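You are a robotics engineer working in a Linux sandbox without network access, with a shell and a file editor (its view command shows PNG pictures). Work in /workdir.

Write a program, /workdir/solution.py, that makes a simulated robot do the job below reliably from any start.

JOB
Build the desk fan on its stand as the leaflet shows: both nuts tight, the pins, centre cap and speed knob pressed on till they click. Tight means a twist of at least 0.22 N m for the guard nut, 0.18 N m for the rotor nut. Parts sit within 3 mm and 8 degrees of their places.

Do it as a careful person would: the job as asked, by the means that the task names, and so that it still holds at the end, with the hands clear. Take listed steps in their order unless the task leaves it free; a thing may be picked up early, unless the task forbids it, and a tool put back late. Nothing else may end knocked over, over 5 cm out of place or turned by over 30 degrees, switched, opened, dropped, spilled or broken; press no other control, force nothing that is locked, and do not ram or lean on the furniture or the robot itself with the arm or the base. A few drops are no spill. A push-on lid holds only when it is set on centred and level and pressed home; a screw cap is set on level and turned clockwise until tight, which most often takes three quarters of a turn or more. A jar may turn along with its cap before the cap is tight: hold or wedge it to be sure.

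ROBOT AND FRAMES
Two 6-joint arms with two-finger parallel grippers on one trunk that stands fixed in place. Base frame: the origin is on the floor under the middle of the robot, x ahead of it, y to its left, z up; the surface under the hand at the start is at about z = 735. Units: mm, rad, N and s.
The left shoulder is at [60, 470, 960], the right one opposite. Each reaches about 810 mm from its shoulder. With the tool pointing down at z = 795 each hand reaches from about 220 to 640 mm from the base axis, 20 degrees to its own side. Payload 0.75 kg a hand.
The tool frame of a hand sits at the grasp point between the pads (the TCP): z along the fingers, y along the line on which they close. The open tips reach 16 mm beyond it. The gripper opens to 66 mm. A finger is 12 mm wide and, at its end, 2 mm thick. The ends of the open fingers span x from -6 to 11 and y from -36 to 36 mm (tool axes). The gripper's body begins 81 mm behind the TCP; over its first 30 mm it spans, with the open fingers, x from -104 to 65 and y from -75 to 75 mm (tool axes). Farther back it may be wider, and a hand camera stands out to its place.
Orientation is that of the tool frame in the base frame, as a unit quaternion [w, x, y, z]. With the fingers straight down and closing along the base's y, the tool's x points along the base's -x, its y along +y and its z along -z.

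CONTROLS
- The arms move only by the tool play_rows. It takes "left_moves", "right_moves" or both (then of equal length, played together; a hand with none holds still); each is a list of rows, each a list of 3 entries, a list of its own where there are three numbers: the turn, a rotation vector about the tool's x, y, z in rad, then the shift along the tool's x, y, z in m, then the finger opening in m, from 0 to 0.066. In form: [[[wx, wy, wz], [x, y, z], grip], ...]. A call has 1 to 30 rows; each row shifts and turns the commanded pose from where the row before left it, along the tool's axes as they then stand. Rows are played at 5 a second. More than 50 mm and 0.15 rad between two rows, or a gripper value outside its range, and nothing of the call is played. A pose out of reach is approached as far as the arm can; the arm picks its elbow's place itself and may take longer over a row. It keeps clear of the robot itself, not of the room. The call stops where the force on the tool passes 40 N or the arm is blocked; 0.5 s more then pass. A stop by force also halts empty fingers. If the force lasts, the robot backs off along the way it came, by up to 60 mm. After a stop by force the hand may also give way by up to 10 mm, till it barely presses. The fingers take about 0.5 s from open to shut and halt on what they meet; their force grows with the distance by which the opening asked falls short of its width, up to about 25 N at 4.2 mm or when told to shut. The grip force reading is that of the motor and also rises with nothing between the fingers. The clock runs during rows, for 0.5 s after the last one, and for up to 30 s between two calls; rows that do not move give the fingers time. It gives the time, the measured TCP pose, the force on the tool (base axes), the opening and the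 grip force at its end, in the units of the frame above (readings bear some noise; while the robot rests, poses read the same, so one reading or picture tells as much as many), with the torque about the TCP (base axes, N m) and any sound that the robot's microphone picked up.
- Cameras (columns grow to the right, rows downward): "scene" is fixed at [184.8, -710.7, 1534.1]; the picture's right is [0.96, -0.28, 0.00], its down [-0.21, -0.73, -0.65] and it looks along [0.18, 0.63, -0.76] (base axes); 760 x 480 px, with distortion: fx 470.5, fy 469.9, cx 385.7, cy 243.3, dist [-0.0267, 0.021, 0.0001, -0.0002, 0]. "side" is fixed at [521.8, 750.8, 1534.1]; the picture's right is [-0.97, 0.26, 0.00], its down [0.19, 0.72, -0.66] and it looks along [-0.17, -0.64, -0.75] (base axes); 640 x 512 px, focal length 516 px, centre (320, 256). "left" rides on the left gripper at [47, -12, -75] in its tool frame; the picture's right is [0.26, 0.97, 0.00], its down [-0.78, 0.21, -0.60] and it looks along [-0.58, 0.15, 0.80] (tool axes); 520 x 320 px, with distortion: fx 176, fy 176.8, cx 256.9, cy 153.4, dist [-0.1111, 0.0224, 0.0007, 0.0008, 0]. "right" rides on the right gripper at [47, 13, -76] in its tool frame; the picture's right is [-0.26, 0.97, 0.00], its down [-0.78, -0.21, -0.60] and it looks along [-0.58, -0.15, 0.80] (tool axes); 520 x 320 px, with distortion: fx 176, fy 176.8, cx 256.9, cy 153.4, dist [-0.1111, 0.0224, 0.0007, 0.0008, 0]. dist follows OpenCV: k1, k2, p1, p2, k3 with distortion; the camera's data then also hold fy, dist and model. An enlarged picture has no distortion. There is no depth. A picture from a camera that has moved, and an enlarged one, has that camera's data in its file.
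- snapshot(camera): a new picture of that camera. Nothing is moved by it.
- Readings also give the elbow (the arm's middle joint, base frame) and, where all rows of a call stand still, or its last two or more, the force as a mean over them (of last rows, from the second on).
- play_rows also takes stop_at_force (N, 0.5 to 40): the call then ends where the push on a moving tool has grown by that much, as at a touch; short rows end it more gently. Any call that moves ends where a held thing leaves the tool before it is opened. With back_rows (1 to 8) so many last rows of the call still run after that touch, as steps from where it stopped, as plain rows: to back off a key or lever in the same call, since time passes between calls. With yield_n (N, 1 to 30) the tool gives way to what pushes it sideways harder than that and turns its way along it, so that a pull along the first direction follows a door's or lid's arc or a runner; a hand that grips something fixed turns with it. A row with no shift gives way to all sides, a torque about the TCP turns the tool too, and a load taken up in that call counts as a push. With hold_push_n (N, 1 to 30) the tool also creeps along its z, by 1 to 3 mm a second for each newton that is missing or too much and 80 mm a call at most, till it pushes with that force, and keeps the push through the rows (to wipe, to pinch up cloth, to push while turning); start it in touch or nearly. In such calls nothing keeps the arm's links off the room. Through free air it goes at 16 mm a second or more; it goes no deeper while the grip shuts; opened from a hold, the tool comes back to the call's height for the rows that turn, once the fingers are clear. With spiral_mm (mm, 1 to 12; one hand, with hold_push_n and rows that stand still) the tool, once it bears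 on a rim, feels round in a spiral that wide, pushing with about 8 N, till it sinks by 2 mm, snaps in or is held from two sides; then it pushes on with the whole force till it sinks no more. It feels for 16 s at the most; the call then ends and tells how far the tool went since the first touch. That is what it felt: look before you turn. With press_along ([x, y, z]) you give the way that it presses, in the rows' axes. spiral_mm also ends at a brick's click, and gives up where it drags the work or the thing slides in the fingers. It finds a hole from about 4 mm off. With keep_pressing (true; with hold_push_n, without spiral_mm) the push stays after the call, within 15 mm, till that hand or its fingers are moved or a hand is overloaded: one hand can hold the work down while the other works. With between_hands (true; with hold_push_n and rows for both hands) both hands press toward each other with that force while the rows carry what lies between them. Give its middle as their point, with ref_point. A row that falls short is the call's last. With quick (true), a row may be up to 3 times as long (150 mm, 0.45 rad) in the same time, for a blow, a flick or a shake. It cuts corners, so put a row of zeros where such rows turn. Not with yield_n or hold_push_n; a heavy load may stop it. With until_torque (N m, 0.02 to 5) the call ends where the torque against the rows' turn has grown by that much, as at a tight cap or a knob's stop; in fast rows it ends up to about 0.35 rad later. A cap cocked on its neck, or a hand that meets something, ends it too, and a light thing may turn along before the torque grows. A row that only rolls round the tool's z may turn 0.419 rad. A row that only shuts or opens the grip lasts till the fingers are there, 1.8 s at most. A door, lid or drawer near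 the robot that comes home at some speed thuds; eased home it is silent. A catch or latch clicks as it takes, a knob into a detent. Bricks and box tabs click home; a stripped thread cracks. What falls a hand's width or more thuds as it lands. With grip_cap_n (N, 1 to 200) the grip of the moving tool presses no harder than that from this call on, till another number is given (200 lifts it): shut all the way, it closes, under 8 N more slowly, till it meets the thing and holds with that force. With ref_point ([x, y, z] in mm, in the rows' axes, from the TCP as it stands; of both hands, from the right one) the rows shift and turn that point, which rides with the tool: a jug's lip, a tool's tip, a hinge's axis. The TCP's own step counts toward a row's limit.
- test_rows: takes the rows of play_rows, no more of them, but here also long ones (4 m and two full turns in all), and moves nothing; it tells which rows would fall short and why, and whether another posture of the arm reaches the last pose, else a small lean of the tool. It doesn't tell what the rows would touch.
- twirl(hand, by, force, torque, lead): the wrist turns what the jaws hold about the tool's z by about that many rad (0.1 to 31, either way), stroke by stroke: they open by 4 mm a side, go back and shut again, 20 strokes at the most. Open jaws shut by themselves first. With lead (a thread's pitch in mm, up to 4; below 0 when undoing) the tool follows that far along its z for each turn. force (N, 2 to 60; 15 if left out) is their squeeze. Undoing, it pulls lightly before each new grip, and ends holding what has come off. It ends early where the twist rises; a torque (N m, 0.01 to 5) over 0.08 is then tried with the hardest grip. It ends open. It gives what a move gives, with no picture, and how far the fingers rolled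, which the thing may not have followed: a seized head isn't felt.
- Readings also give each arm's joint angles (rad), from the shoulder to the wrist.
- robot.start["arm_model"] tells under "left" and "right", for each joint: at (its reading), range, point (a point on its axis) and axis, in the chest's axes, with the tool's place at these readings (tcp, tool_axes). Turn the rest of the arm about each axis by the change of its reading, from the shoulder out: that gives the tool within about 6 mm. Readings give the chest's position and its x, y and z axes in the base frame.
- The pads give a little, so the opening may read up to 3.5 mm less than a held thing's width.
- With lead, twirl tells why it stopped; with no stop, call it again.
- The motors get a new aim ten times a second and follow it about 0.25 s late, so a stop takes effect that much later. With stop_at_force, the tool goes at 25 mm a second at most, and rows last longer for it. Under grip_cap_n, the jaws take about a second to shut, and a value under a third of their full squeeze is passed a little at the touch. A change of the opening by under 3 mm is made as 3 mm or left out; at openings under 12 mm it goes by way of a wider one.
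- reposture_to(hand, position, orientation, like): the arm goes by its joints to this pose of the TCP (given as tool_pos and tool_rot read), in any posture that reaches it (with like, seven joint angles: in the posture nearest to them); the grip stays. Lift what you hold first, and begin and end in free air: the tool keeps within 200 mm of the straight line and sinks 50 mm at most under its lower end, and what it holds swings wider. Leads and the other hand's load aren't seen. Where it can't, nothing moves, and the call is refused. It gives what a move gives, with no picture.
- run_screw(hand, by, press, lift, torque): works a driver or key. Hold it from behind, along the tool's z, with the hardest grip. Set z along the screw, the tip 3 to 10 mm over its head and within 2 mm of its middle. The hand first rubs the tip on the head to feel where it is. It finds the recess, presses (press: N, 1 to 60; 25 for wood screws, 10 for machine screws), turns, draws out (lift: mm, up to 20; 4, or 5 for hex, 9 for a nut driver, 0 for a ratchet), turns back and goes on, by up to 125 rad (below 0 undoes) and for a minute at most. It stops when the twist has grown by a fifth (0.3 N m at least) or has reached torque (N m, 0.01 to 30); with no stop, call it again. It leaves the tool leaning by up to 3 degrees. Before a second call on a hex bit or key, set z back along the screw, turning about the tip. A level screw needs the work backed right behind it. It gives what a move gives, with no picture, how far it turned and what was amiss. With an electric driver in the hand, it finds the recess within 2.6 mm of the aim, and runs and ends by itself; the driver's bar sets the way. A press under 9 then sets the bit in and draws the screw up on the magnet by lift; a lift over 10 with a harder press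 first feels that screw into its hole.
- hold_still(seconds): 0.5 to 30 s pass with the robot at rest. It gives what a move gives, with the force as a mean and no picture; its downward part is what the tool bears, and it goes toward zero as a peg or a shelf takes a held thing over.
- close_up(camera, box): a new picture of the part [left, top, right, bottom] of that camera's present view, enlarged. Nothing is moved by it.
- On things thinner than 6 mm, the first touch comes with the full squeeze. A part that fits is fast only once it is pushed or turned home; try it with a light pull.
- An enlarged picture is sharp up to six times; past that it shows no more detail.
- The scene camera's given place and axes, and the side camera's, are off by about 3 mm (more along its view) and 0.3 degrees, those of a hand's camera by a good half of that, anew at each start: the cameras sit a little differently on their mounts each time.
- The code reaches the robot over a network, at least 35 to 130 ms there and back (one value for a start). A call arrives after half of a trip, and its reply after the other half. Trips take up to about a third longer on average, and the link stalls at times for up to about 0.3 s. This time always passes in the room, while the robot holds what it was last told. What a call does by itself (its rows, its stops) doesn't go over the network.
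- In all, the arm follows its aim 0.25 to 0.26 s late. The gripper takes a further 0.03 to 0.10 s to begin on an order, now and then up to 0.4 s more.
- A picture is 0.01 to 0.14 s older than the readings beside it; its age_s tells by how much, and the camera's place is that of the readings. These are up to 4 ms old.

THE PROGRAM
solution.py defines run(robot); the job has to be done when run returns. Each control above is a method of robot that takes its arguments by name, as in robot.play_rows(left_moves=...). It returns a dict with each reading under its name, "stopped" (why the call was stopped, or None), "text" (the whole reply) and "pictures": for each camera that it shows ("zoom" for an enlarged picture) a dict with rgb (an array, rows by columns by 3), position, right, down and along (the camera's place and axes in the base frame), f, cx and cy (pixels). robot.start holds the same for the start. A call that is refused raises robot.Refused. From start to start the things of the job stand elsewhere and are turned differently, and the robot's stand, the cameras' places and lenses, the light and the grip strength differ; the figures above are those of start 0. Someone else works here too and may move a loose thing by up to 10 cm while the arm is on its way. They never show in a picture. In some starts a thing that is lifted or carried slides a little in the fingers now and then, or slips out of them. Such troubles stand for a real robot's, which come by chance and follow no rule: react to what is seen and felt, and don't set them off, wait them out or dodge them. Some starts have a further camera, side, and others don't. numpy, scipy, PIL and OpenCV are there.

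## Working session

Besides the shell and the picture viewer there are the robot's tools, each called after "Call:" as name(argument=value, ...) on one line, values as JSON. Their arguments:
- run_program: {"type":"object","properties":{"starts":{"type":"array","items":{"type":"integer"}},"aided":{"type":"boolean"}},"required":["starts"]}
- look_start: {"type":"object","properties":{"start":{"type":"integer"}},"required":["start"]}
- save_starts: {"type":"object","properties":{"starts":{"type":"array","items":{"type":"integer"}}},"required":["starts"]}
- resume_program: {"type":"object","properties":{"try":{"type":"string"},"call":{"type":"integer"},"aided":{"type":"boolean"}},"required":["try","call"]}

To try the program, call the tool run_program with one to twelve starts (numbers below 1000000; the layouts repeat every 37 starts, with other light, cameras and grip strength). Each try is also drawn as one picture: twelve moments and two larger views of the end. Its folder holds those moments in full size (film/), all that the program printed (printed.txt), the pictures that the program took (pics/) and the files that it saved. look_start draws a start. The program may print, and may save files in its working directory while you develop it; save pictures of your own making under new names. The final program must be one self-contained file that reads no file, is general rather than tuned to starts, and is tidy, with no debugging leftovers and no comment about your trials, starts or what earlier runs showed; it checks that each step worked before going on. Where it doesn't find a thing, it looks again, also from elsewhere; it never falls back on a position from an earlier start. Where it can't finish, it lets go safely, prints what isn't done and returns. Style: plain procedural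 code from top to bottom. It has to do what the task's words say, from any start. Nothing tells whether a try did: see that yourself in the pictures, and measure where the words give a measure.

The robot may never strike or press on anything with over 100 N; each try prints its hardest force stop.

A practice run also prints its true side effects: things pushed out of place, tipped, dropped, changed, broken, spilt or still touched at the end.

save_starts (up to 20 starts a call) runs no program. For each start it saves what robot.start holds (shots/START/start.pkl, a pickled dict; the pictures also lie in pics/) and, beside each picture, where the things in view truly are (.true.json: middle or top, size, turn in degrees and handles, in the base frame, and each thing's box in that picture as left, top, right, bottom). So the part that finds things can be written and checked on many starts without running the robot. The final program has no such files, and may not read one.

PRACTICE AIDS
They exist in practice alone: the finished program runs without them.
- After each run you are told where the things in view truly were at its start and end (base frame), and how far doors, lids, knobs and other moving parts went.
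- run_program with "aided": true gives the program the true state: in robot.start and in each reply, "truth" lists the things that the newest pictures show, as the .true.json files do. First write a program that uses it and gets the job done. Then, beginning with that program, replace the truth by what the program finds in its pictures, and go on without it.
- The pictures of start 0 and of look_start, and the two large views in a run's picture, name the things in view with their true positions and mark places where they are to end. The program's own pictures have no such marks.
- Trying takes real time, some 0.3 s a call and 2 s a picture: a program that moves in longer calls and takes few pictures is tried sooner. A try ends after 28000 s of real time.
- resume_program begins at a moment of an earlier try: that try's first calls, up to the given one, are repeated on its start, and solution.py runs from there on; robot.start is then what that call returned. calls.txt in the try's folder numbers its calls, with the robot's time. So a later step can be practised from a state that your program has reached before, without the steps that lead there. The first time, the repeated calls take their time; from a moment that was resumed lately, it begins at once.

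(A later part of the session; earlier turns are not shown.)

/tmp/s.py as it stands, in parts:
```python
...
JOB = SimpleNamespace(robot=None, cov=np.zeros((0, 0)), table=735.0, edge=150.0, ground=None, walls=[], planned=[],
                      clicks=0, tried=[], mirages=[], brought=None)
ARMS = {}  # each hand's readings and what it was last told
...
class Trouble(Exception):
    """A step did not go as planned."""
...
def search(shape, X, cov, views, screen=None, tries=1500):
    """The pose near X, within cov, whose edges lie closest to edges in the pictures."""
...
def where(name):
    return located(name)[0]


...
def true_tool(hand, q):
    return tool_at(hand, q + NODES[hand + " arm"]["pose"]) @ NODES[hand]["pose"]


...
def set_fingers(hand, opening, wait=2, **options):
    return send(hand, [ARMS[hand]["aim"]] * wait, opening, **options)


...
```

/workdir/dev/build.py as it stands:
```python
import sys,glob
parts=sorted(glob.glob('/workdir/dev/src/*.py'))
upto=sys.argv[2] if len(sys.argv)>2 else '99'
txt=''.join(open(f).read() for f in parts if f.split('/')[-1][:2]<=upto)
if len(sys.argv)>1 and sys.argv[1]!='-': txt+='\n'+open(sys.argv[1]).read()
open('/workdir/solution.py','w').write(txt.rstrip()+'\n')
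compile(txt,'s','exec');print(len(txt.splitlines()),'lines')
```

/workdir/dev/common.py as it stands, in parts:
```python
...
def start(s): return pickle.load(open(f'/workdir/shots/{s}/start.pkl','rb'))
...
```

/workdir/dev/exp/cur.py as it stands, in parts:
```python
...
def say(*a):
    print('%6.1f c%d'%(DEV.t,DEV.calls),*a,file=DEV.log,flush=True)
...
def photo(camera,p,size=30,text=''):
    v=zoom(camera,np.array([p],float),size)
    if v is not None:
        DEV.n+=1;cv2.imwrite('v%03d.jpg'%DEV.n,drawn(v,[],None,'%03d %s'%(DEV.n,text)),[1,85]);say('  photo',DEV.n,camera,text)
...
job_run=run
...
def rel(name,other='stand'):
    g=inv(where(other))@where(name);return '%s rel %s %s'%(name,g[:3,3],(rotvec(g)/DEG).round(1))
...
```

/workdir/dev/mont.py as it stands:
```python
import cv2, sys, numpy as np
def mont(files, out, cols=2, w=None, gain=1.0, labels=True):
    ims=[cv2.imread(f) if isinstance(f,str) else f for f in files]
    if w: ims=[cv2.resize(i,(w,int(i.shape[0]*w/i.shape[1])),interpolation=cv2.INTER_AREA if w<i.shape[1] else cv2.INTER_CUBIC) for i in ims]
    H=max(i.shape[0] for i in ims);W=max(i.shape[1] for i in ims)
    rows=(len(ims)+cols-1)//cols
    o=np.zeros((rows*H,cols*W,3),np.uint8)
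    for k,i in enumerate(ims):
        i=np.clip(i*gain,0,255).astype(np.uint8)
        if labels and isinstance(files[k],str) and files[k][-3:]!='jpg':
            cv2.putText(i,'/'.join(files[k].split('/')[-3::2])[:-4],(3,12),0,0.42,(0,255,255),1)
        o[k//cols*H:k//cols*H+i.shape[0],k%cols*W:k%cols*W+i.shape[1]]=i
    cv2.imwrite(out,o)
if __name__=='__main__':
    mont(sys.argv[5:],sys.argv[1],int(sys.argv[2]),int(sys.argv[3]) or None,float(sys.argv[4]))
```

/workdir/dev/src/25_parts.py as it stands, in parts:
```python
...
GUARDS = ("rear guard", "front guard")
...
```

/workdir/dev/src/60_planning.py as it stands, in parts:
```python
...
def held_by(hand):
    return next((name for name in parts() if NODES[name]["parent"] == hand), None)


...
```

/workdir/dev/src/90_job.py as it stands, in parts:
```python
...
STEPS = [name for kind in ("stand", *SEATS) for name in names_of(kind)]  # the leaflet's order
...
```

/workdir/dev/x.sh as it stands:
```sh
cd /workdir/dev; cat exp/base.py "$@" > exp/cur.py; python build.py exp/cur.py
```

```bash
cd /workdir; export OMP_NUM_THREADS=1; cat > dev/exp/e32.py <<'EOF'
real_follow=follow
DROPPED=set();RNG=SimpleNamespace(r=None)
def follow(hand,path,opening=None,rest=0):
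    name=held_by(hand)
    if name in GUARDS and name not in DROPPED and JOB.brought and norm((true_tool(hand,path[-1])-where(hand))[:2,3])>100:
        DROPPED.add(name)
        full=[ARMS[hand]['q']]+list(path);k=int(np.argmax([norm((true_tool(hand,a)-true_tool(hand,b))[:2,3]) for a,b in zip(full,full[1:])]))
        f=RNG.r.uniform(0.15,0.75)
        real_follow(hand,full[1:k+1]+[full[k]+f*(full[k+1]-full[k])],opening,rest)
        say('FORCED DROP',round(f,2),rel(name))
        set_fingers(hand,ARMS[hand]['width']+10,4);set_fingers(hand,0,4)
        photo('scene',where(name)[:3,3]*(1,1,0)+(0,0,760),220,'dropped')
        raise Trouble('forced drop')
    return real_follow(hand,path,opening,rest)
def main(robot):
    RNG.r=np.random.default_rng(int(abs(robot.start['left_tool_pos'][1])*10))
    STEPS[:]=['stand','knob','rear guard','guard nut','front guard']
    job_run(robot)
EOF
dev/x.sh exp/e32.py
```

```text
2624 lines
```

Call:
run_program(starts=[315,447,44,45,46,48,49,51], aided=true)

```text
start 315: the program ran to its end; ended at 2670 s after 2299 calls; force stops 0; side effects: none; picture: runs/057_start315/film.png
truly, at the start (base frame, mm): fan stand middle [594.0, 84.0, 818.0], turned 91.0 degrees; rear guard middle [602.0, 326.0, 757.0], turned -99.0 degrees; brass spacer middle [419.0, 34.0, 740.0], turned 114.0 degrees; rotor hub middle [439.0, 113.0, 744.0], turned 39.0 degrees; fan blade middle [297.0, -126.0, 748.0], turned -49.0 degrees; fan blade middle [327.0, -21.0, 748.0], turned 93.0 degrees; fan blade middle [287.0, 156.0, 748.0], turned -75.0 degrees; fan blade middle [403.0, -181.0, 748.0], turned 148.0 degrees; hub cover middle [302.0, 322.0, 742.0], turned 79.0 degrees; front guard middle [565.0, -123.0, 768.0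], turned -102.0 degrees; guard nut middle [419.0, 344.0, 741.0], turned -118.0 degrees; rotor nut middle [416.0, 549.0, 745.0], turned -173.0 degrees; guard pin middle [420.0, -79.0, 742.0], turned -134.0 degrees; guard pin middle [298.0, -240.0, 742.0], turned -56.0 degrees; guard pin middle [584.0, -261.0, 742.0], turned 0.0 degrees; guard pin middle [349.0, -342.0, 742.0], turned 137.0 degrees
truly, at the end (base frame, mm): fan stand middle [326.0, 1.0, 818.0], turned 179.0 degrees; rear guard middle [325.0, -34.0, 852.0], turned 180.0 degrees; brass spacer middle [496.0, 227.0, 740.0], turned 84.0 degrees; rotor hub middle [577.0, 488.0, 744.0], turned 69.0 degrees; fan blade middle [632.0, -310.0, 748.0], turned 13.0 degrees; fan blade middle [503.0, -265.0, 748.0], turned 33.0 degrees; fan blade middle [287.0, 156.0, 748.0], turned -75.0 degrees; fan blade middle [403.0, -181.0, 748.0], turned 148.0 degrees; hub cover middle [302.0, 322.0, 742.0], turned 79.0 degrees; front guard middle [494.0, -94.0, 768.0], turned -91.0 degrees; guard nut middle [325.0, -34.0, 839.0], turned -140.0 degrees; rotor nut middle [416.0, 549.0, 745.0], turned -173.0 degrees; guard pin middle [331.0, -189.0, 742.0], turned 18.0 degrees; guard pin middle [298.0, -240.0, 742.0], turned -56.0 degrees; guard pin middle [584.0, -261.0, 742.0], turned 0.0 degrees; guard pin middle [349.0, -342.0, 742.0], turned 137.0 degrees
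Stopped because could not find the front guard. Not done: front guard.

start 447: the program ran to its end; ended at 2548 s after 2183 calls; force stops 0; side effects: none; picture: runs/057_start447/film.png
truly, at the start (base frame, mm): fan stand middle [552.0, 16.0, 818.0], turned -102.0 degrees; rear guard middle [588.0, 244.0, 757.0], turned -90.0 degrees; brass spacer middle [493.0, -114.0, 740.0], turned -95.0 degrees; rotor hub middle [307.0, 154.0, 744.0], turned 88.0 degrees; fan blade middle [327.0, 16.0, 748.0], turned -17.0 degrees; fan blade middle [336.0, -99.0, 748.0], turned 9.0 degrees; fan blade middle [263.0, -195.0, 748.0], turned 88.0 degrees; fan blade middle [383.0, -226.0, 748.0], turned 41.0 degrees; hub cover middle [341.0, 327.0, 742.0], turned -105.0 degrees; front guard middle [552.0, -277.0, 768.0], turned -3.0 degrees; guard nut middle [394.0, 98.0, 741.0], turned -178.0 degrees; rotor nut middle [389.0, 224.0, 745.0], turned 58.0 degrees; guard pin middle [409.0, -301.0, 742.0], turned -111.0 degrees; guard pin middle [508.0, -436.0, 742.0], turned 148.0 degrees; guard pin middle [268.0, -311.0, 742.0], turned -7.0 degrees; guard pin middle [294.0, -275.0, 742.0], turned -80.0 degrees
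truly, at the end (base frame, mm): fan stand middle [359.0, -67.0, 818.0], turned -93.0 degrees; rear guard middle [394.0, -70.0, 852.0], turned -93.0 degrees; brass spacer middle [549.0, -418.0, 740.0], turned -124.0 degrees; rotor hub middle [307.0, 154.0, 744.0], turned 88.0 degrees; fan blade middle [699.0, -371.0, 748.0], turned 13.0 degrees; fan blade middle [349.0, -317.0, 748.0], turned -52.0 degrees; fan blade middle [263.0, -195.0, 748.0], turned 88.0 degrees; fan blade middle [383.0, -226.0, 748.0], turned 41.0 degrees; hub cover middle [341.0, 327.0, 742.0], turned -105.0 degrees; front guard middle [477.0, -166.0, 844.0], turned 13.0 degrees; guard nut middle [394.0, -69.0, 839.0], turned -133.0 degrees; rotor nut middle [389.0, 224.0, 745.0], turned 58.0 degrees; guard pin middle [409.0, -301.0, 742.0], turned -111.0 degrees; guard pin middle [508.0, -436.0, 742.0], turned 148.0 degrees; guard pin middle [268.0, -311.0, 742.0], turned -7.0 degrees; guard pin middle [294.0, -275.0, 742.0], turned -80.0 degrees
Stopped because could not find the front guard. Not done: front guard.

start 44: the program ran to its end; ended at 786 s after 698 calls; force stops 0; side effects: none; picture: runs/057_start44/film.png
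truly, at the start (base frame, mm): fan stand middle [574.0, -161.0, 818.0], turned -77.0 degrees; rear guard middle [656.0, 176.0, 757.0], turned 112.0 degrees; brass spacer middle [336.0, -68.0, 740.0], turned 141.0 degrees; rotor hub middle [625.0, -18.0, 744.0], turned 131.0 degrees; fan blade middle [383.0, -149.0, 748.0], turned 56.0 degrees; fan blade middle [456.0, -314.0, 748.0], turned -164.0 degrees; fan blade middle [300.0, -440.0, 748.0], turned 68.0 degrees; fan blade middle [430.0, -425.0, 748.0], turned -85.0 degrees; hub cover middle [342.0, 98.0, 742.0], turned -51.0 degrees; front guard middle [586.0, -459.0, 768.0], turned 2.0 degrees; guard nut middle [260.0, -6.0, 741.0], turned 62.0 degrees; rotor nut middle [516.0, 18.0, 745.0], turned -13.0 degrees; guard pin middle [355.0, -255.0, 742.0], turned -176.0 degrees; guard pin middle [452.0, -486.0, 742.0], turned 11.0 degrees; guard pin middle [374.0, -468.0, 742.0], turned 39.0 degrees; guard pin middle [348.0, -505.0, 742.0], turned 176.0 degrees
truly, at the end (base frame, mm): fan stand middle [401.0, -149.0, 818.0], turned 14.0 degrees; rear guard middle [392.0, -115.0, 852.0], turned 105.0 degrees; brass spacer middle [372.0, -313.0, 740.0], turned 113.0 degrees; rotor hub middle [575.0, -171.0, 744.0], turned 171.0 degrees; fan blade middle [624.0, -277.0, 749.0], turned -47.0 degrees; fan blade middle [468.0, -321.0, 748.0], turned -177.0 degrees; fan blade middle [300.0, -440.0, 748.0], turned 68.0 degrees; fan blade middle [427.0, -429.0, 748.0], turned -73.0 degrees; hub cover middle [342.0, 98.0, 742.0], turned -51.0 degrees; front guard middle [393.0, -114.0, 904.0], turned 15.0 degrees; guard nut middle [392.0, -115.0, 839.0], turned 21.0 degrees; rotor nut middle [478.0, -62.0, 745.0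], turned -5.0 degrees; guard pin middle [320.0, -261.0, 742.0], turned 157.0 degrees; guard pin middle [452.0, -486.0, 742.0], turned 11.0 degrees; guard pin middle [374.0, -468.0, 742.0], turned 39.0 degrees; guard pin middle [348.0, -505.0, 742.0], turned 176.0 degrees
The fan is built.

start 45: the program ran to its end; ended at 552 s after 573 calls; force stops 0; side effects: none; picture: runs/057_start45/film.png
truly, at the start (base frame, mm): fan stand middle [601.0, 117.0, 818.0], turned 82.0 degrees; rear guard middle [611.0, 362.0, 757.0], turned -179.0 degrees; brass spacer middle [491.0, 425.0, 740.0], turned -102.0 degrees; rotor hub middle [418.0, 283.0, 744.0], turned -119.0 degrees; fan blade middle [319.0, -33.0, 748.0], turned 82.0 degrees; fan blade middle [609.0, -68.0, 748.0], turned 32.0 degrees; fan blade middle [392.0, -243.0, 748.0], turned -126.0 degrees; fan blade middle [408.0, -90.0, 748.0], turned -160.0 degrees; hub cover middle [364.0, 469.0, 742.0], turned -10.0 degrees; front guard middle [631.0, -227.0, 768.0], turned -87.0 degrees; guard nut middle [434.0, 176.0, 741.0], turned -67.0 degrees; rotor nut middle [338.0, 148.0, 745.0], turned 122.0 degrees; guard pin middle [478.0, -443.0, 742.0], turned -161.0 degrees; guard pin middle [489.0, -246.0, 742.0], turned 147.0 degrees; guard pin middle [323.0, -112.0, 742.0], turned 91.0 degrees; guard pin middle [394.0, -330.0, 742.0], turned 59.0 degrees
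truly, at the end (base frame, mm): fan stand middle [444.0, 120.0, 818.0], turned 73.0 degrees; rear guard middle [411.0, 130.0, 852.0], turned 163.0 degrees; brass spacer middle [491.0, 425.0, 740.0], turned -102.0 degrees; rotor hub middle [418.0, 283.0, 744.0], turned -119.0 degrees; fan blade middle [319.0, -33.0, 748.0], turned 82.0 degrees; fan blade middle [609.0, -68.0, 748.0], turned 32.0 degrees; fan blade middle [392.0, -243.0, 748.0], turned -126.0 degrees; fan blade middle [408.0, -90.0, 748.0], turned -160.0 degrees; hub cover middle [364.0, 469.0, 742.0], turned -10.0 degrees; front guard middle [411.0, 131.0, 904.0], turned -107.0 degrees; guard nut middle [410.0, 131.0, 839.0], turned -60.0 degrees; rotor nut middle [476.0, 315.0, 745.0], turned 145.0 degrees; guard pin middle [478.0, -443.0, 742.0], turned -161.0 degrees; guard pin middle [489.0, -246.0, 742.0], turned 147.0 degrees; guard pin middle [323.0, -112.0, 742.0], turned 91.0 degrees; guard pin middle [394.0, -330.0, 742.0], turned 59.0 degrees
The fan is built.

start 46: the program ran to its end; ended at 721 s after 672 calls; force stops 0; side effects: none; picture: runs/057_start46/film.png
truly, at the start (base frame, mm): fan stand middle [535.0, 23.0, 818.0], turned -13.0 degrees; rear guard middle [673.0, 284.0, 757.0], turned -176.0 degrees; brass spacer middle [409.0, -67.0, 740.0], turned -65.0 degrees; rotor hub middle [490.0, 313.0, 744.0], turned 31.0 degrees; fan blade middle [385.0, 1.0, 748.0], turned -19.0 degrees; fan blade middle [356.0, -301.0, 748.0], turned -21.0 degrees; fan blade middle [644.0, -409.0, 748.0], turned 1.0 degrees; fan blade middle [437.0, -217.0, 748.0], turned -114.0 degrees; hub cover middle [467.0, 218.0, 742.0], turned 153.0 degrees; front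 guard middle [599.0, -250.0, 768.0], turned -87.0 degrees; guard nut middle [401.0, 76.0, 741.0], turned 97.0 degrees; rotor nut middle [448.0, 410.0, 745.0], turned 32.0 degrees; guard pin middle [382.0, -121.0, 742.0], turned -51.0 degrees; guard pin middle [440.0, -277.0, 742.0], turned 2.0 degrees; guard pin middle [318.0, -380.0, 742.0], turned 106.0 degrees; guard pin middle [427.0, -332.0, 742.0], turned -113.0 degrees
truly, at the end (base frame, mm): fan stand middle [371.0, -111.0, 818.0], turned -2.0 degrees; rear guard middle [373.0, -76.0, 852.0], turned 178.0 degrees; brass spacer middle [553.0, -386.0, 740.0], turned -96.0 degrees; rotor hub middle [490.0, 313.0, 744.0], turned 31.0 degrees; fan blade middle [376.0, 335.0, 748.0], turned 72.0 degrees; fan blade middle [356.0, -301.0, 748.0], turned -21.0 degrees; fan blade middle [644.0, -409.0, 748.0], turned 1.0 degrees; fan blade middle [731.0, -360.0, 748.0], turned 97.0 degrees; hub cover middle [467.0, 218.0, 742.0], turned 153.0 degrees; front guard middle [372.0, -77.0, 904.0], turned -92.0 degrees; guard nut middle [373.0, -76.0, 839.0], turned 139.0 degrees; rotor nut middle [448.0, 410.0, 745.0], turned 32.0 degrees; guard pin middle [475.0, -312.0, 742.0], turned 167.0 degrees; guard pin middle [440.0, -277.0, 742.0], turned 2.0 degrees; guard pin middle [318.0, -380.0, 742.0], turned 106.0 degrees; guard pin middle [427.0, -332.0, 742.0], turned -113.0 degrees
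The fan is built.

start 48: the program ran to its end; ended at 2719 s after 2198 calls; force stops 3, the hardest at 40 N; side effects: none; picture: runs/057_start48/film.png
truly, at the start (base frame, mm): fan stand middle [493.0, 45.0, 818.0], turned -98.0 degrees; rear guard middle [481.0, 404.0, 757.0], turned 3.0 degrees; brass spacer middle [288.0, 260.0, 740.0], turned 60.0 degrees; rotor hub middle [398.0, 265.0, 744.0], turned -86.0 degrees; fan blade middle [299.0, 94.0, 748.0], turned 62.0 degrees; fan blade middle [291.0, 7.0, 748.0], turned -10.0 degrees; fan blade middle [260.0, -167.0, 748.0], turned -162.0 degrees; fan blade middle [349.0, -186.0, 748.0], turned -90.0 degrees; hub cover middle [335.0, 353.0, 742.0], turned 173.0 degrees; front guard middle [510.0, -182.0, 768.0], turned -161.0 degrees; guard nut middle [233.0, 197.0, 741.0], turned 167.0 degrees; rotor nut middle [240.0, 339.0, 745.0], turned 138.0 degrees; guard pin middle [494.0, -363.0, 742.0], turned 104.0 degrees; guard pin middle [329.0, -274.0, 742.0], turned 160.0 degrees; guard pin middle [434.0, -351.0, 742.0], turned -51.0 degrees; guard pin middle [220.0, 32.0, 742.0], turned 92.0 degrees
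truly, at the end (base frame, mm): fan stand middle [355.0, -39.0, 818.0], turned 16.0 degrees; rear guard middle [345.0, -6.0, 852.0], turned -73.0 degrees; brass spacer middle [288.0, 260.0, 740.0], turned 60.0 degrees; rotor hub middle [398.0, 265.0, 744.0], turned -86.0 degrees; fan blade middle [555.0, 338.0, 748.0], turned 47.0 degrees; fan blade middle [346.0, 186.0, 748.0], turned -40.0 degrees; fan blade middle [260.0, -167.0, 748.0], turned -162.0 degrees; fan blade middle [332.0, -195.0, 748.0], turned -139.0 degrees; hub cover middle [335.0, 353.0, 742.0], turned 173.0 degrees; front guard middle [394.0, -399.0, 768.0], turned 157.0 degrees; guard nut middle [345.0, -5.0, 839.0], turned -84.0 degrees; rotor nut middle [240.0, 339.0, 745.0], turned 138.0 degrees; guard pin middle [494.0, -363.0, 742.0], turned 104.0 degrees; guard pin middle [329.0, -274.0, 742.0], turned 160.0 degrees; guard pin middle [428.0, -367.0, 742.0], turned -116.0 degrees; guard pin middle [269.0, 138.0, 742.0], turned 151.0 degrees
Stopped because could not find the front guard. Not done: front guard.

start 49: the program ran to its end; ended at 777 s after 670 calls; force stops 0; side effects: none; picture: runs/057_start49/film.png
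truly, at the start (base frame, mm): fan stand middle [526.0, -4.0, 818.0], turned 73.0 degrees; rear guard middle [510.0, 221.0, 757.0], turned -80.0 degrees; brass spacer middle [336.0, 166.0, 740.0], turned -140.0 degrees; rotor hub middle [319.0, 459.0, 744.0], turned -73.0 degrees; fan blade middle [565.0, -392.0, 748.0], turned -7.0 degrees; fan blade middle [289.0, -304.0, 748.0], turned 7.0 degrees; fan blade middle [287.0, 6.0, 748.0], turned 154.0 degrees; fan blade middle [301.0, -77.0, 748.0], turned -166.0 degrees; hub cover middle [254.0, 317.0, 742.0], turned -73.0 degrees; front guard middle [523.0, -217.0, 768.0], turned -87.0 degrees; guard nut middle [327.0, 109.0, 741.0], turned -86.0 degrees; rotor nut middle [235.0, 136.0, 745.0], turned -85.0 degrees; guard pin middle [376.0, -297.0, 742.0], turned -139.0 degrees; guard pin middle [429.0, -414.0, 742.0], turned -45.0 degrees; guard pin middle [367.0, -134.0, 742.0], turned 153.0 degrees; guard pin middle [223.0, -370.0, 742.0], turned 37.0 degrees
truly, at the end (base frame, mm): fan stand middle [291.0, -38.0, 818.0], turned 176.0 degrees; rear guard middle [288.0, -74.0, 852.0], turned -94.0 degrees; brass spacer middle [336.0, 166.0, 740.0], turned -140.0 degrees; rotor hub middle [319.0, 459.0, 744.0], turned -73.0 degrees; fan blade middle [565.0, -392.0, 748.0], turned -7.0 degrees; fan blade middle [289.0, -304.0, 748.0], turned 7.0 degrees; fan blade middle [552.0, 409.0, 748.0], turned -176.0 degrees; fan blade middle [352.0, -216.0, 748.0], turned 135.0 degrees; hub cover middle [254.0, 317.0, 742.0], turned -73.0 degrees; front guard middle [287.0, -74.0, 904.0], turned -95.0 degrees; guard nut middle [288.0, -73.0, 839.0], turned -42.0 degrees; rotor nut middle [235.0, 136.0, 745.0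], turned -85.0 degrees; guard pin middle [376.0, -297.0, 742.0], turned -139.0 degrees; guard pin middle [429.0, -414.0, 742.0], turned -45.0 degrees; guard pin middle [422.0, -345.0, 742.0], turned -83.0 degrees; guard pin middle [223.0, -370.0, 742.0], turned 37.0 degrees
The fan is built.

start 51: the program ran to its end; ended at 2675 s after 2197 calls; force stops 0; side effects: none; picture: runs/057_start51/film.png
truly, at the start (base frame, mm): fan stand middle [435.0, -72.0, 818.0], turned -169.0 degrees; rear guard middle [526.0, 201.0, 757.0], turned -90.0 degrees; brass spacer middle [346.0, 127.0, 740.0], turned -104.0 degrees; rotor hub middle [294.0, -119.0, 744.0], turned 173.0 degrees; fan blade middle [303.0, -264.0, 748.0], turned -90.0 degrees; fan blade middle [579.0, -115.0, 748.0], turned -3.0 degrees; fan blade middle [249.0, -371.0, 748.0], turned 118.0 degrees; fan blade middle [578.0, -432.0, 748.0], turned -33.0 degrees; hub cover middle [448.0, 376.0, 742.0], turned 18.0 degrees; front guard middle [485.0, -290.0, 768.0], turned -90.0 degrees; guard nut middle [297.0, 56.0, 741.0], turned -83.0 degrees; rotor nut middle [304.0, 116.0, 745.0], turned -3.0 degrees; guard pin middle [430.0, -465.0, 742.0], turned 138.0 degrees; guard pin middle [234.0, -230.0, 742.0], turned 158.0 degrees; guard pin middle [230.0, -143.0, 742.0], turned -105.0 degrees; guard pin middle [329.0, -380.0, 742.0], turned 49.0 degrees
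truly, at the end (base frame, mm): fan stand middle [389.0, -70.0, 818.0], turned -166.0 degrees; rear guard middle [398.0, -104.0, 852.0], turned -75.0 degrees; brass spacer middle [346.0, 127.0, 740.0], turned -104.0 degrees; rotor hub middle [499.0, -441.0, 744.0], turned 146.0 degrees; fan blade middle [303.0, -287.0, 748.0], turned -149.0 degrees; fan blade middle [563.0, -20.0, 748.0], turned 3.0 degrees; fan blade middle [249.0, -371.0, 748.0], turned 118.0 degrees; fan blade middle [581.0, -444.0, 748.0], turned -4.0 degrees; hub cover middle [448.0, 376.0, 742.0], turned 18.0 degrees; front guard middle [602.0, -286.0, 768.0], turned 95.0 degrees; guard nut middle [398.0, -104.0, 839.0], turned -76.0 degrees; rotor nut middle [304.0, 116.0, 745.0], turned -3.0 degrees; guard pin middle [430.0, -465.0, 742.0], turned 138.0 degrees; guard pin middle [234.0, -230.0, 742.0], turned 158.0 degrees; guard pin middle [678.0, -363.0, 742.0], turned -132.0 degrees; guard pin middle [329.0, -380.0, 742.0], turned 49.0 degrees
Stopped because could not find the front guard. Not done: front guard.
```

```bash
cd /workdir; grep -H "FORCED" runs/057_*/log.txt | cut -c6-140; dev/TT 057 | grep -v "could not find" | cut -c1-130; f=""; for d in runs/057_*; do for n in $(grep "photo.*dropped" $d/log.txt | awk '{print $4}'); do f="$f $d/v$(printf %03d $n).jpg"; done; done; echo $f; python dev/mont.py view/a.png 4 390 1.0 $f
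```

```text
057_start315/log.txt: 291.7 c250 FORCED DROP 0.43 rear guard rel [-209.2  -160.88  101.96] [  -0.6   -0.7 -138.5]
057_start315/log.txt: 674.3 c636 FORCED DROP 0.72 front guard rel [-69.32   6.51 207.48] [ -2.    0.7 -93.3]
057_start44/log.txt: 288.0 c229 FORCED DROP 0.33 rear guard rel [237.78 101.85 120.48] [ 0.7 -0.2  2.6]
057_start44/log.txt: 677.9 c576 FORCED DROP 0.42 front guard rel [  98.11 -206.11  206.35] [-0.3  0.1 -6.6]
057_start447/log.txt: 286.8 c211 FORCED DROP 0.38 rear guard rel [-177.98  150.92  128.65] [-0.1  0.4 91.8]
057_start447/log.txt: 609.8 c522 FORCED DROP 0.31 front guard rel [126.45 123.88 205.57] [-0.4 -0.1 90.1]
057_start45/log.txt: 196.0 c179 FORCED DROP 0.15 rear guard rel [ 229.43 -117.15  106.13] [  0.5   0.4 -77.4]
057_start45/log.txt: 473.1 c465 FORCED DROP 0.4 front guard rel [-154.45 -219.13  188.59] [ -3.6   5.8 -79.2]
057_start46/log.txt: 337.3 c261 FORCED DROP 0.51 rear guard rel [172.43 140.76 133.72] [0.7 0.7 1.7]
057_start46/log.txt: 646.8 c575 FORCED DROP 0.28 front guard rel [200.74 -58.74 209.44] [ 3.7 -5.6  3.6]
057_start48/log.txt: 550.0 c417 FORCED DROP 0.69 rear guard rel [122.66  75.07 141.37] [  0.7   0.6 -66.5]
057_start48/log.txt: 921.3 c770 FORCED DROP 0.41 front guard rel [  75.   -125.46  204.69] [-0.   0.5  2.1]
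057_start49/log.txt: 329.1 c247 FORCED DROP 0.47 rear guard rel [-139.85 -139.51  137.39] [   0.2   -0.8 -176.5]
057_start49/log.txt: 685.9 c565 FORCED DROP 0.28 front guard rel [-181.4    71.46  207.08] [   0.1   -0.1 -174.2]
057_start51/log.txt: 375.9 c254 FORCED DROP 0.26 rear guard rel [-168.94 -176.35   99.8 ] [ -0.4  -1.  164.1]
057_start51/log.txt: 670.6 c539 FORCED DROP 0.67 front guard rel [-36.    60.18 205.82] [  0.6  -0.4 176. ]
057_start315 [rear guard] 293.3 c251 < play_rows None ['heard: thud']
057_start315 [rear guard] 294.9 c253 TROUBLE forced drop
057_start315 [rear guard] 323.4 c289 TROUBLE no way to take hold of the spacer
057_start315 [guard nut] 412.7 c387 TROUBLE the guard nut is not where it was
057_start315 [front guard] 677.7 c639 TROUBLE forced drop
057_start315 [front guard] 837.2 c779 TROUBLE the front guard is not where it was
057_start44 [rear guard] 290.5 c230 < play_rows None ['heard: thud']
057_start44 [rear guard] 292.1 c232 TROUBLE forced drop
057_start44 [front guard] 679.5 c577 < play_rows None ['heard: thud']
057_start44 [front guard] 681.4 c579 TROUBLE forced drop
057_start447 [rear guard] 288.4 c212 < play_rows None ['heard: thud']
057_start447 [rear guard] 290.0 c214 TROUBLE forced drop
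057_start447 [front guard] 613.2 c525 TROUBLE forced drop
057_start447 [front guard] 774.6 c665 TROUBLE the front guard is not where it was
057_start45 [rear guard] 197.6 c180 < play_rows None ['heard: thud']
057_start45 [rear guard] 198.9 c182 TROUBLE forced drop
057_start45 [front guard] 474.6 c466 < play_rows None ['heard: thud']
057_start45 [front guard] 476.2 c468 TROUBLE forced drop
057_start46 [rear guard] 338.8 c262 < play_rows None ['heard: thud']
057_start46 [rear guard] 340.4 c264 TROUBLE forced drop
057_start46 [front guard] 648.1 c576 < play_rows None ['heard: thud']
057_start46 [front guard] 649.8 c578 TROUBLE forced drop
057_start48 [knob ] 270.9 c206 < play_rows stopped in row 8 (left hand): F at 40 N 
057_start48 [knob ] 300.0 c218 < play_rows stopped in row 7 (left hand): F at 40 N 
057_start48 [knob ] 320.9 c223 TROUBLE the knob does not go in
057_start48 [knob ] 415.6 c275 < play_rows stopped in row 12 (right hand): F at 40 N 
057_start48 [knob ] 415.6 c275 TROUBLE the right arm was stopped: stopped in row 12 (right hand): F at 40 N 
057_start48 [knob ] 435.8 c304 TROUBLE the knob is not where it was
057_start48 [rear guard] 552.4 c418 < play_rows None ['heard: thud']
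057_start48 [rear guard] 554.0 c420 TROUBLE forced drop
057_start48 [front guard] 885.5 c725 TROUBLE the right arm was stopped: stopped in row 5 (right hand): the held thing left the too
057_start48 [front guard] 925.1 c773 TROUBLE forced drop
057_start48 [front guard] 1101.9 c918 TROUBLE the front guard is not where it was
057_start49 [rear guard] 331.2 c248 < play_rows None ['heard: thud']
057_start49 [rear guard] 332.9 c250 TROUBLE forced drop
057_start49 [front guard] 688.4 c566 < play_rows None ['heard: thud']
057_start49 [front guard] 690.1 c568 TROUBLE forced drop
057_start51 [rear guard] 189.6 c152 TROUBLE the blade 2 is not where it was
057_start51 [rear guard] 377.9 c255 < play_rows None ['heard: thud']
057_start51 [rear guard] 379.5 c257 TROUBLE forced drop
057_start51 [front guard] 674.0 c542 TROUBLE forced drop
057_start51 [front guard] 835.6 c684 TROUBLE the front guard is not where it was
runs/057_start315/v088.jpg runs/057_start315/v293.jpg runs/057_start44/v082.jpg runs/057_start44/v255.jpg runs/057_start447/v082.jpg runs/057_start447/v249.jpg runs/057_start45/v071.jpg runs/057_start45/v227.jpg runs/057_start46/v096.jpg runs/057_start46/v264.jpg runs/057_start48/v181.jpg runs/057_start48/v365.jpg runs/057_start49/v087.jpg runs/057_start49/v253.jpg runs/057_start51/v107.jpg runs/057_start51/v262.jpg
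```

View /workdir/view/a.png

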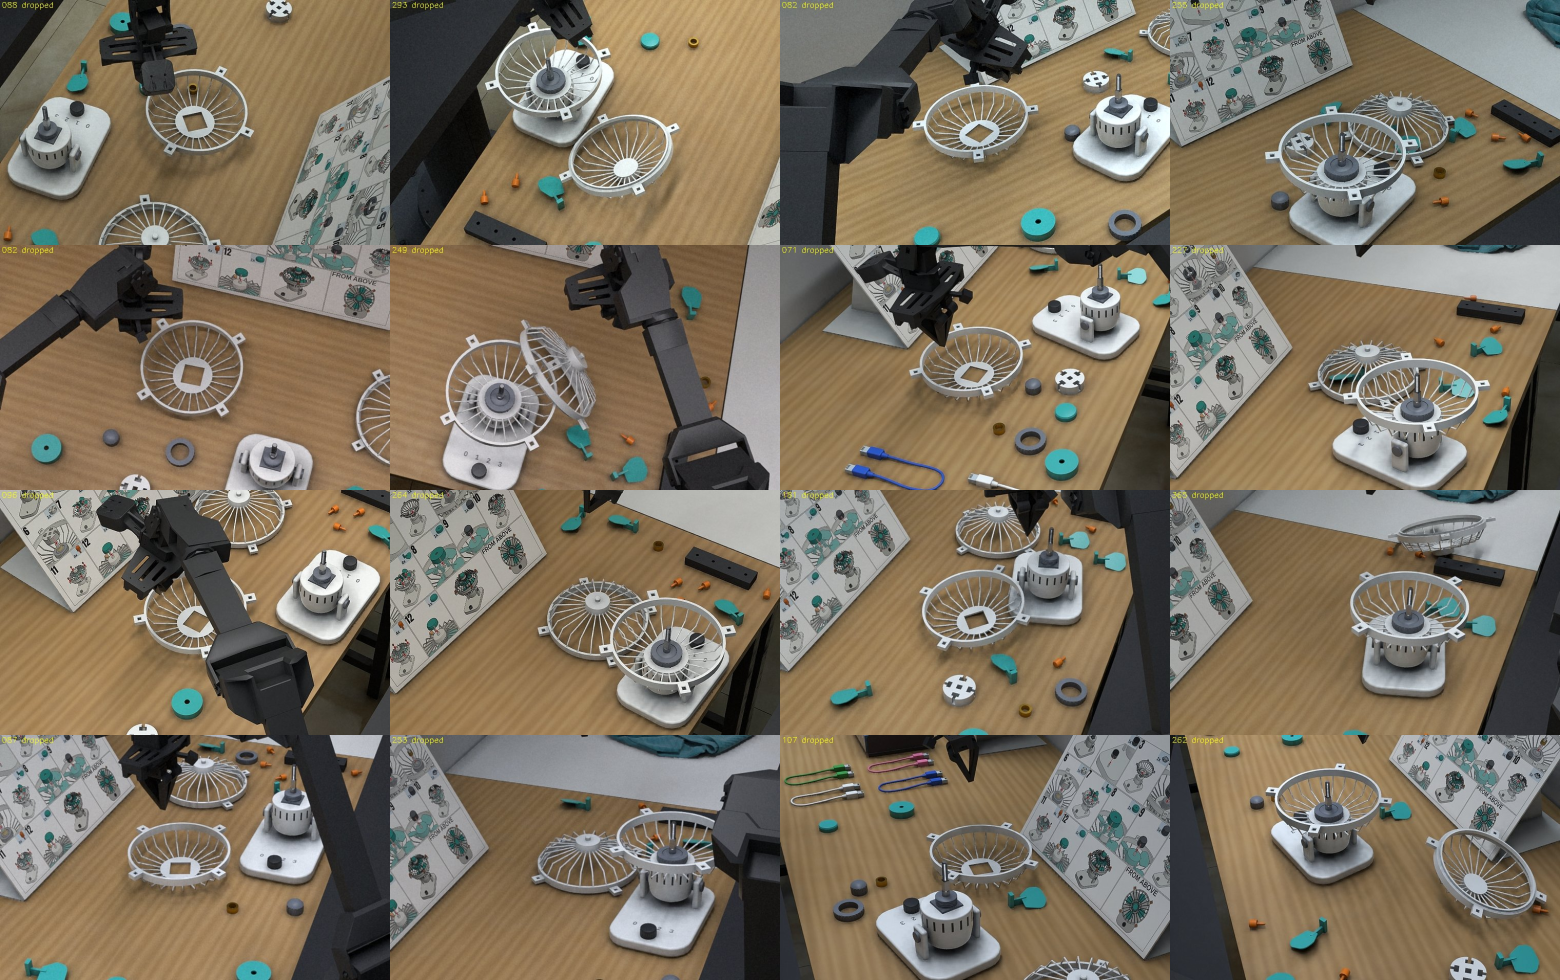

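```bash
cd /workdir; cat > /tmp/b.py <<'EOF'
import glob,re,numpy as np
rows=[]
for d in sorted(glob.glob('/workdir/runs/03[1-9]_*')+glob.glob('/workdir/runs/04[3-9]_*')+glob.glob('/workdir/runs/05[0-7]_*')):
    try: L=open(d+'/log.txt').read().split('\n')
    except: continue
    plan=None
    for k,l in enumerate(L):
        if 'PLAN front guard' in l: plan=l
        if ' grip front guard' in l:
            out=''
            for m in L[k+1:k+40]:
                if 'left the tool' in m: out='LEFT '+re.search(r'row \d+',m).group(0);break
                if 'lined up' in m or 'lowered' in m or 'TROUBLE' in m: break
            sees=[re.sub(r'.*?(m\d\S+).*?\[(.*?)\] \[(.*?)\]',r'\1 \2 / \3',m) for m in L[k+1:k+4] if 'see' in m and 'front guard' in m and ('left' in m or 'right' in m)][:2]
            t=re.search(r'tilt \[(.*?)\]',plan or '')
            w=float(l.split('front guard')[1].split()[0])
            rows.append((w,d.split('/')[-1].replace('_start','_'),t and t.group(1),l.split('front guard')[1],out,sees))
print(len(rows))
for r in sorted(rows)[:22]: print(re.sub(' +',' ',' '.join(map(str,r[1:])))[:200])
print('...')
for r in sorted(rows)[22:]:
    if r[4]: print(re.sub(' +',' ',' '.join(map(str,r[1:])))[:200])
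print(np.percentile([r[0] for r in rows],[5,25,50,75,95]))
import collections
c=collections.defaultdict(lambda:[0,0])
for r in rows:
    k=r[2] and round(float(r[2].split()[0])/5)*5;c[k][0]+=1;c[k][1]+=bool(r[4])
print(dict(c))
EOF
python /tmp/b.py
```

```text
120Traceback (most recent call last):
  File "/tmp/b.py", line 19, in <module>
    for r in sorted(rows)[:22]: print(re.sub(' +',' ',' '.join(map(str,r[1:])))[:200])
             ~~~~~~^^^^^^
TypeError: '<' not supported between instances of 'str' and 'NoneType'
```

```bash
cd /workdir && ls dev dev/src && diff -r dev/src dev/src_055
```

```text
dev:
D
G
L
P
S
T
TT
V
a1.py
a2.py
b2.py
b3.py
b3.txt
b4.py
body.py
build.py
bundle.py
chk.py
common.py
drift.py
dry.py
dry2.py
ed.py
err.py
exp
feas.py
final.py
finger.py
hy.py
hy2.py
kin0.py
leaflet.py
lib.py
mont.py
off.py
ov.py
params.json
params0.json
plot.py
pmodels.py
pp.py
rk.py
rk2.py
rk3.py
slips.py
solution_052.py
solution_056.py
src
src_026
src_028
src_030
src_033
src_040
src_043
src_045
src_046a
src_047
src_049
src_050
src_051
src_053
src_055
st.sh
stat.py
sv.py
sv2.py
t1.py
t2.py
t3.py
tab.py
top.py
tq.py
v.py
x.sh

dev/src:
00_head.py
10_geometry.py
20_shapes.py
25_parts.py
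30_fitting.py
40_kinematics.py
45_belief.py
50_motion.py
55_looking.py
57_survey.py
60_planning.py
65_finding.py
70_handling.py
75_site.py
80_mounting.py
85_nuts.py
90_job.py
diff -r dev/src/25_parts.py dev/src_055/25_parts.py
130d129
< GUARDS = ("rear guard", "front guard")
diff -r dev/src/57_survey.py dev/src_055/57_survey.py
97,101d96
< def turn_between(yaws):
<     """How many degrees a search turns a part from each of the yaws, as a standard deviation."""
<     return np.ptp(yaws[:2]) / 2.5 + 0.1
< 
< 
116,118c111
<     reach, tilt = (28, 28, 1.5) if kind == "rack" else (5, 5, 1.5), 0.4
<     if kind in GUARDS and JOB.ground is not None:  # after a fall it may lean on something
<         reach, tilt, seed = (8, 8, 6), 7, seed + (0, 0, 6)
---
>     reach, turn = (28, 28, 1.5) if kind == "rack" else (5, 5, 1.5), np.ptp(yaws[:2]) / 2.5 + 0.1
122c115
<         X, cov = frame(seed - arm, X[:3, :3]), carried(spread(reach, (tilt, tilt, turn_between(yaws))), -arm)
---
>         X, cov = frame(seed - arm, X[:3, :3]), carried(spread(reach, (0.4, 0.4, turn)), -arm)
diff -r dev/src/60_planning.py dev/src_055/60_planning.py
307,308c307
<     roomy = [(38, []), (25, [])] if held_by(hand) in GUARDS else []  # a guard may droop in the fingers
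<     for margin, via in roomy + list(itertools.product((14, 5), ([], [home]))):
---
>     for margin, via in itertools.product((14, 5), ([], [home])):
diff -r dev/src/65_finding.py dev/src_055/65_finding.py
4c4
< LARGE = ("stand", *GUARDS)
---
> LARGE = ("stand", "rear guard", "front guard")
36,37d35
<     if kind in GUARDS and lean_of(X) > 5 * DEG:
<         put_node(name, None, X, spread(4, 2))
51c49
<     cov = spread((reach, reach, 1.5), (0.5, 0.5, turn_between(yaws)))
---
>     cov = spread((reach, reach, 1.5), (0.5, 0.5, np.ptp(yaws[:2]) / 2.5 + 0.1))
104c102
<             name = min(GUARDS, key=lambda n: norm(where(n)[:3, 3] - SHOULDER[hand]))
---
>             name = min(LARGE[1:], key=lambda n: norm(where(n)[:3, 3] - SHOULDER[hand]))
diff -r dev/src/75_site.py dev/src_055/75_site.py
83,84c83,84
<         in_the_way = (under | beside) * RELAY * (4 if kind in GUARDS else 1)
<         passing = handover * (3 if kind in GUARDS else 1)
---
>         in_the_way = (under | beside) * RELAY * (4 if kind.endswith("guard") else 1)
>         passing = handover * (3 if kind.endswith("guard") else 1)
138c138,139
<     JOB.planned = [(SHAPES["stand"], site)] + [(SHAPES[kind], site @ seats_for(kind)[0]) for kind in GUARDS]
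---
>     JOB.planned = [(SHAPES["stand"], site)] + [(SHAPES[kind], site @ seats_for(kind)[0])
>                                                for kind in ("rear guard", "front guard")]
diff -r dev/src/80_mounting.py dev/src_055/80_mounting.py
8d7
< HOVER = {"rear guard": 85, "guard nut": 50}  # how high they come in, so as to be over the shaft
42c41
<     guard = [name for name in mounted() if name in GUARDS][-1:]
---
>     guard = [name for name in mounted() if name in ("rear guard", "front guard")][-1:]
80c79
<     for rise in (HOVER.get(kind, 25), 0):
---
>     for rise in (max(25, 160 - gate) if kind != "knob" else 25, 0):
diff -r dev/src/90_job.py dev/src_055/90_job.py
54,55c54,55
<     gone = [name for name in loose_parts() if (is_on_table(name) or name in GUARDS)
<             and not any(look(camera, name, least=0.65) for camera in fixed_cameras())]
---
>     gone = [name for name in loose_parts()
>             if is_on_table(name) and not any(look(camera, name, least=0.65) for camera in fixed_cameras())]
```

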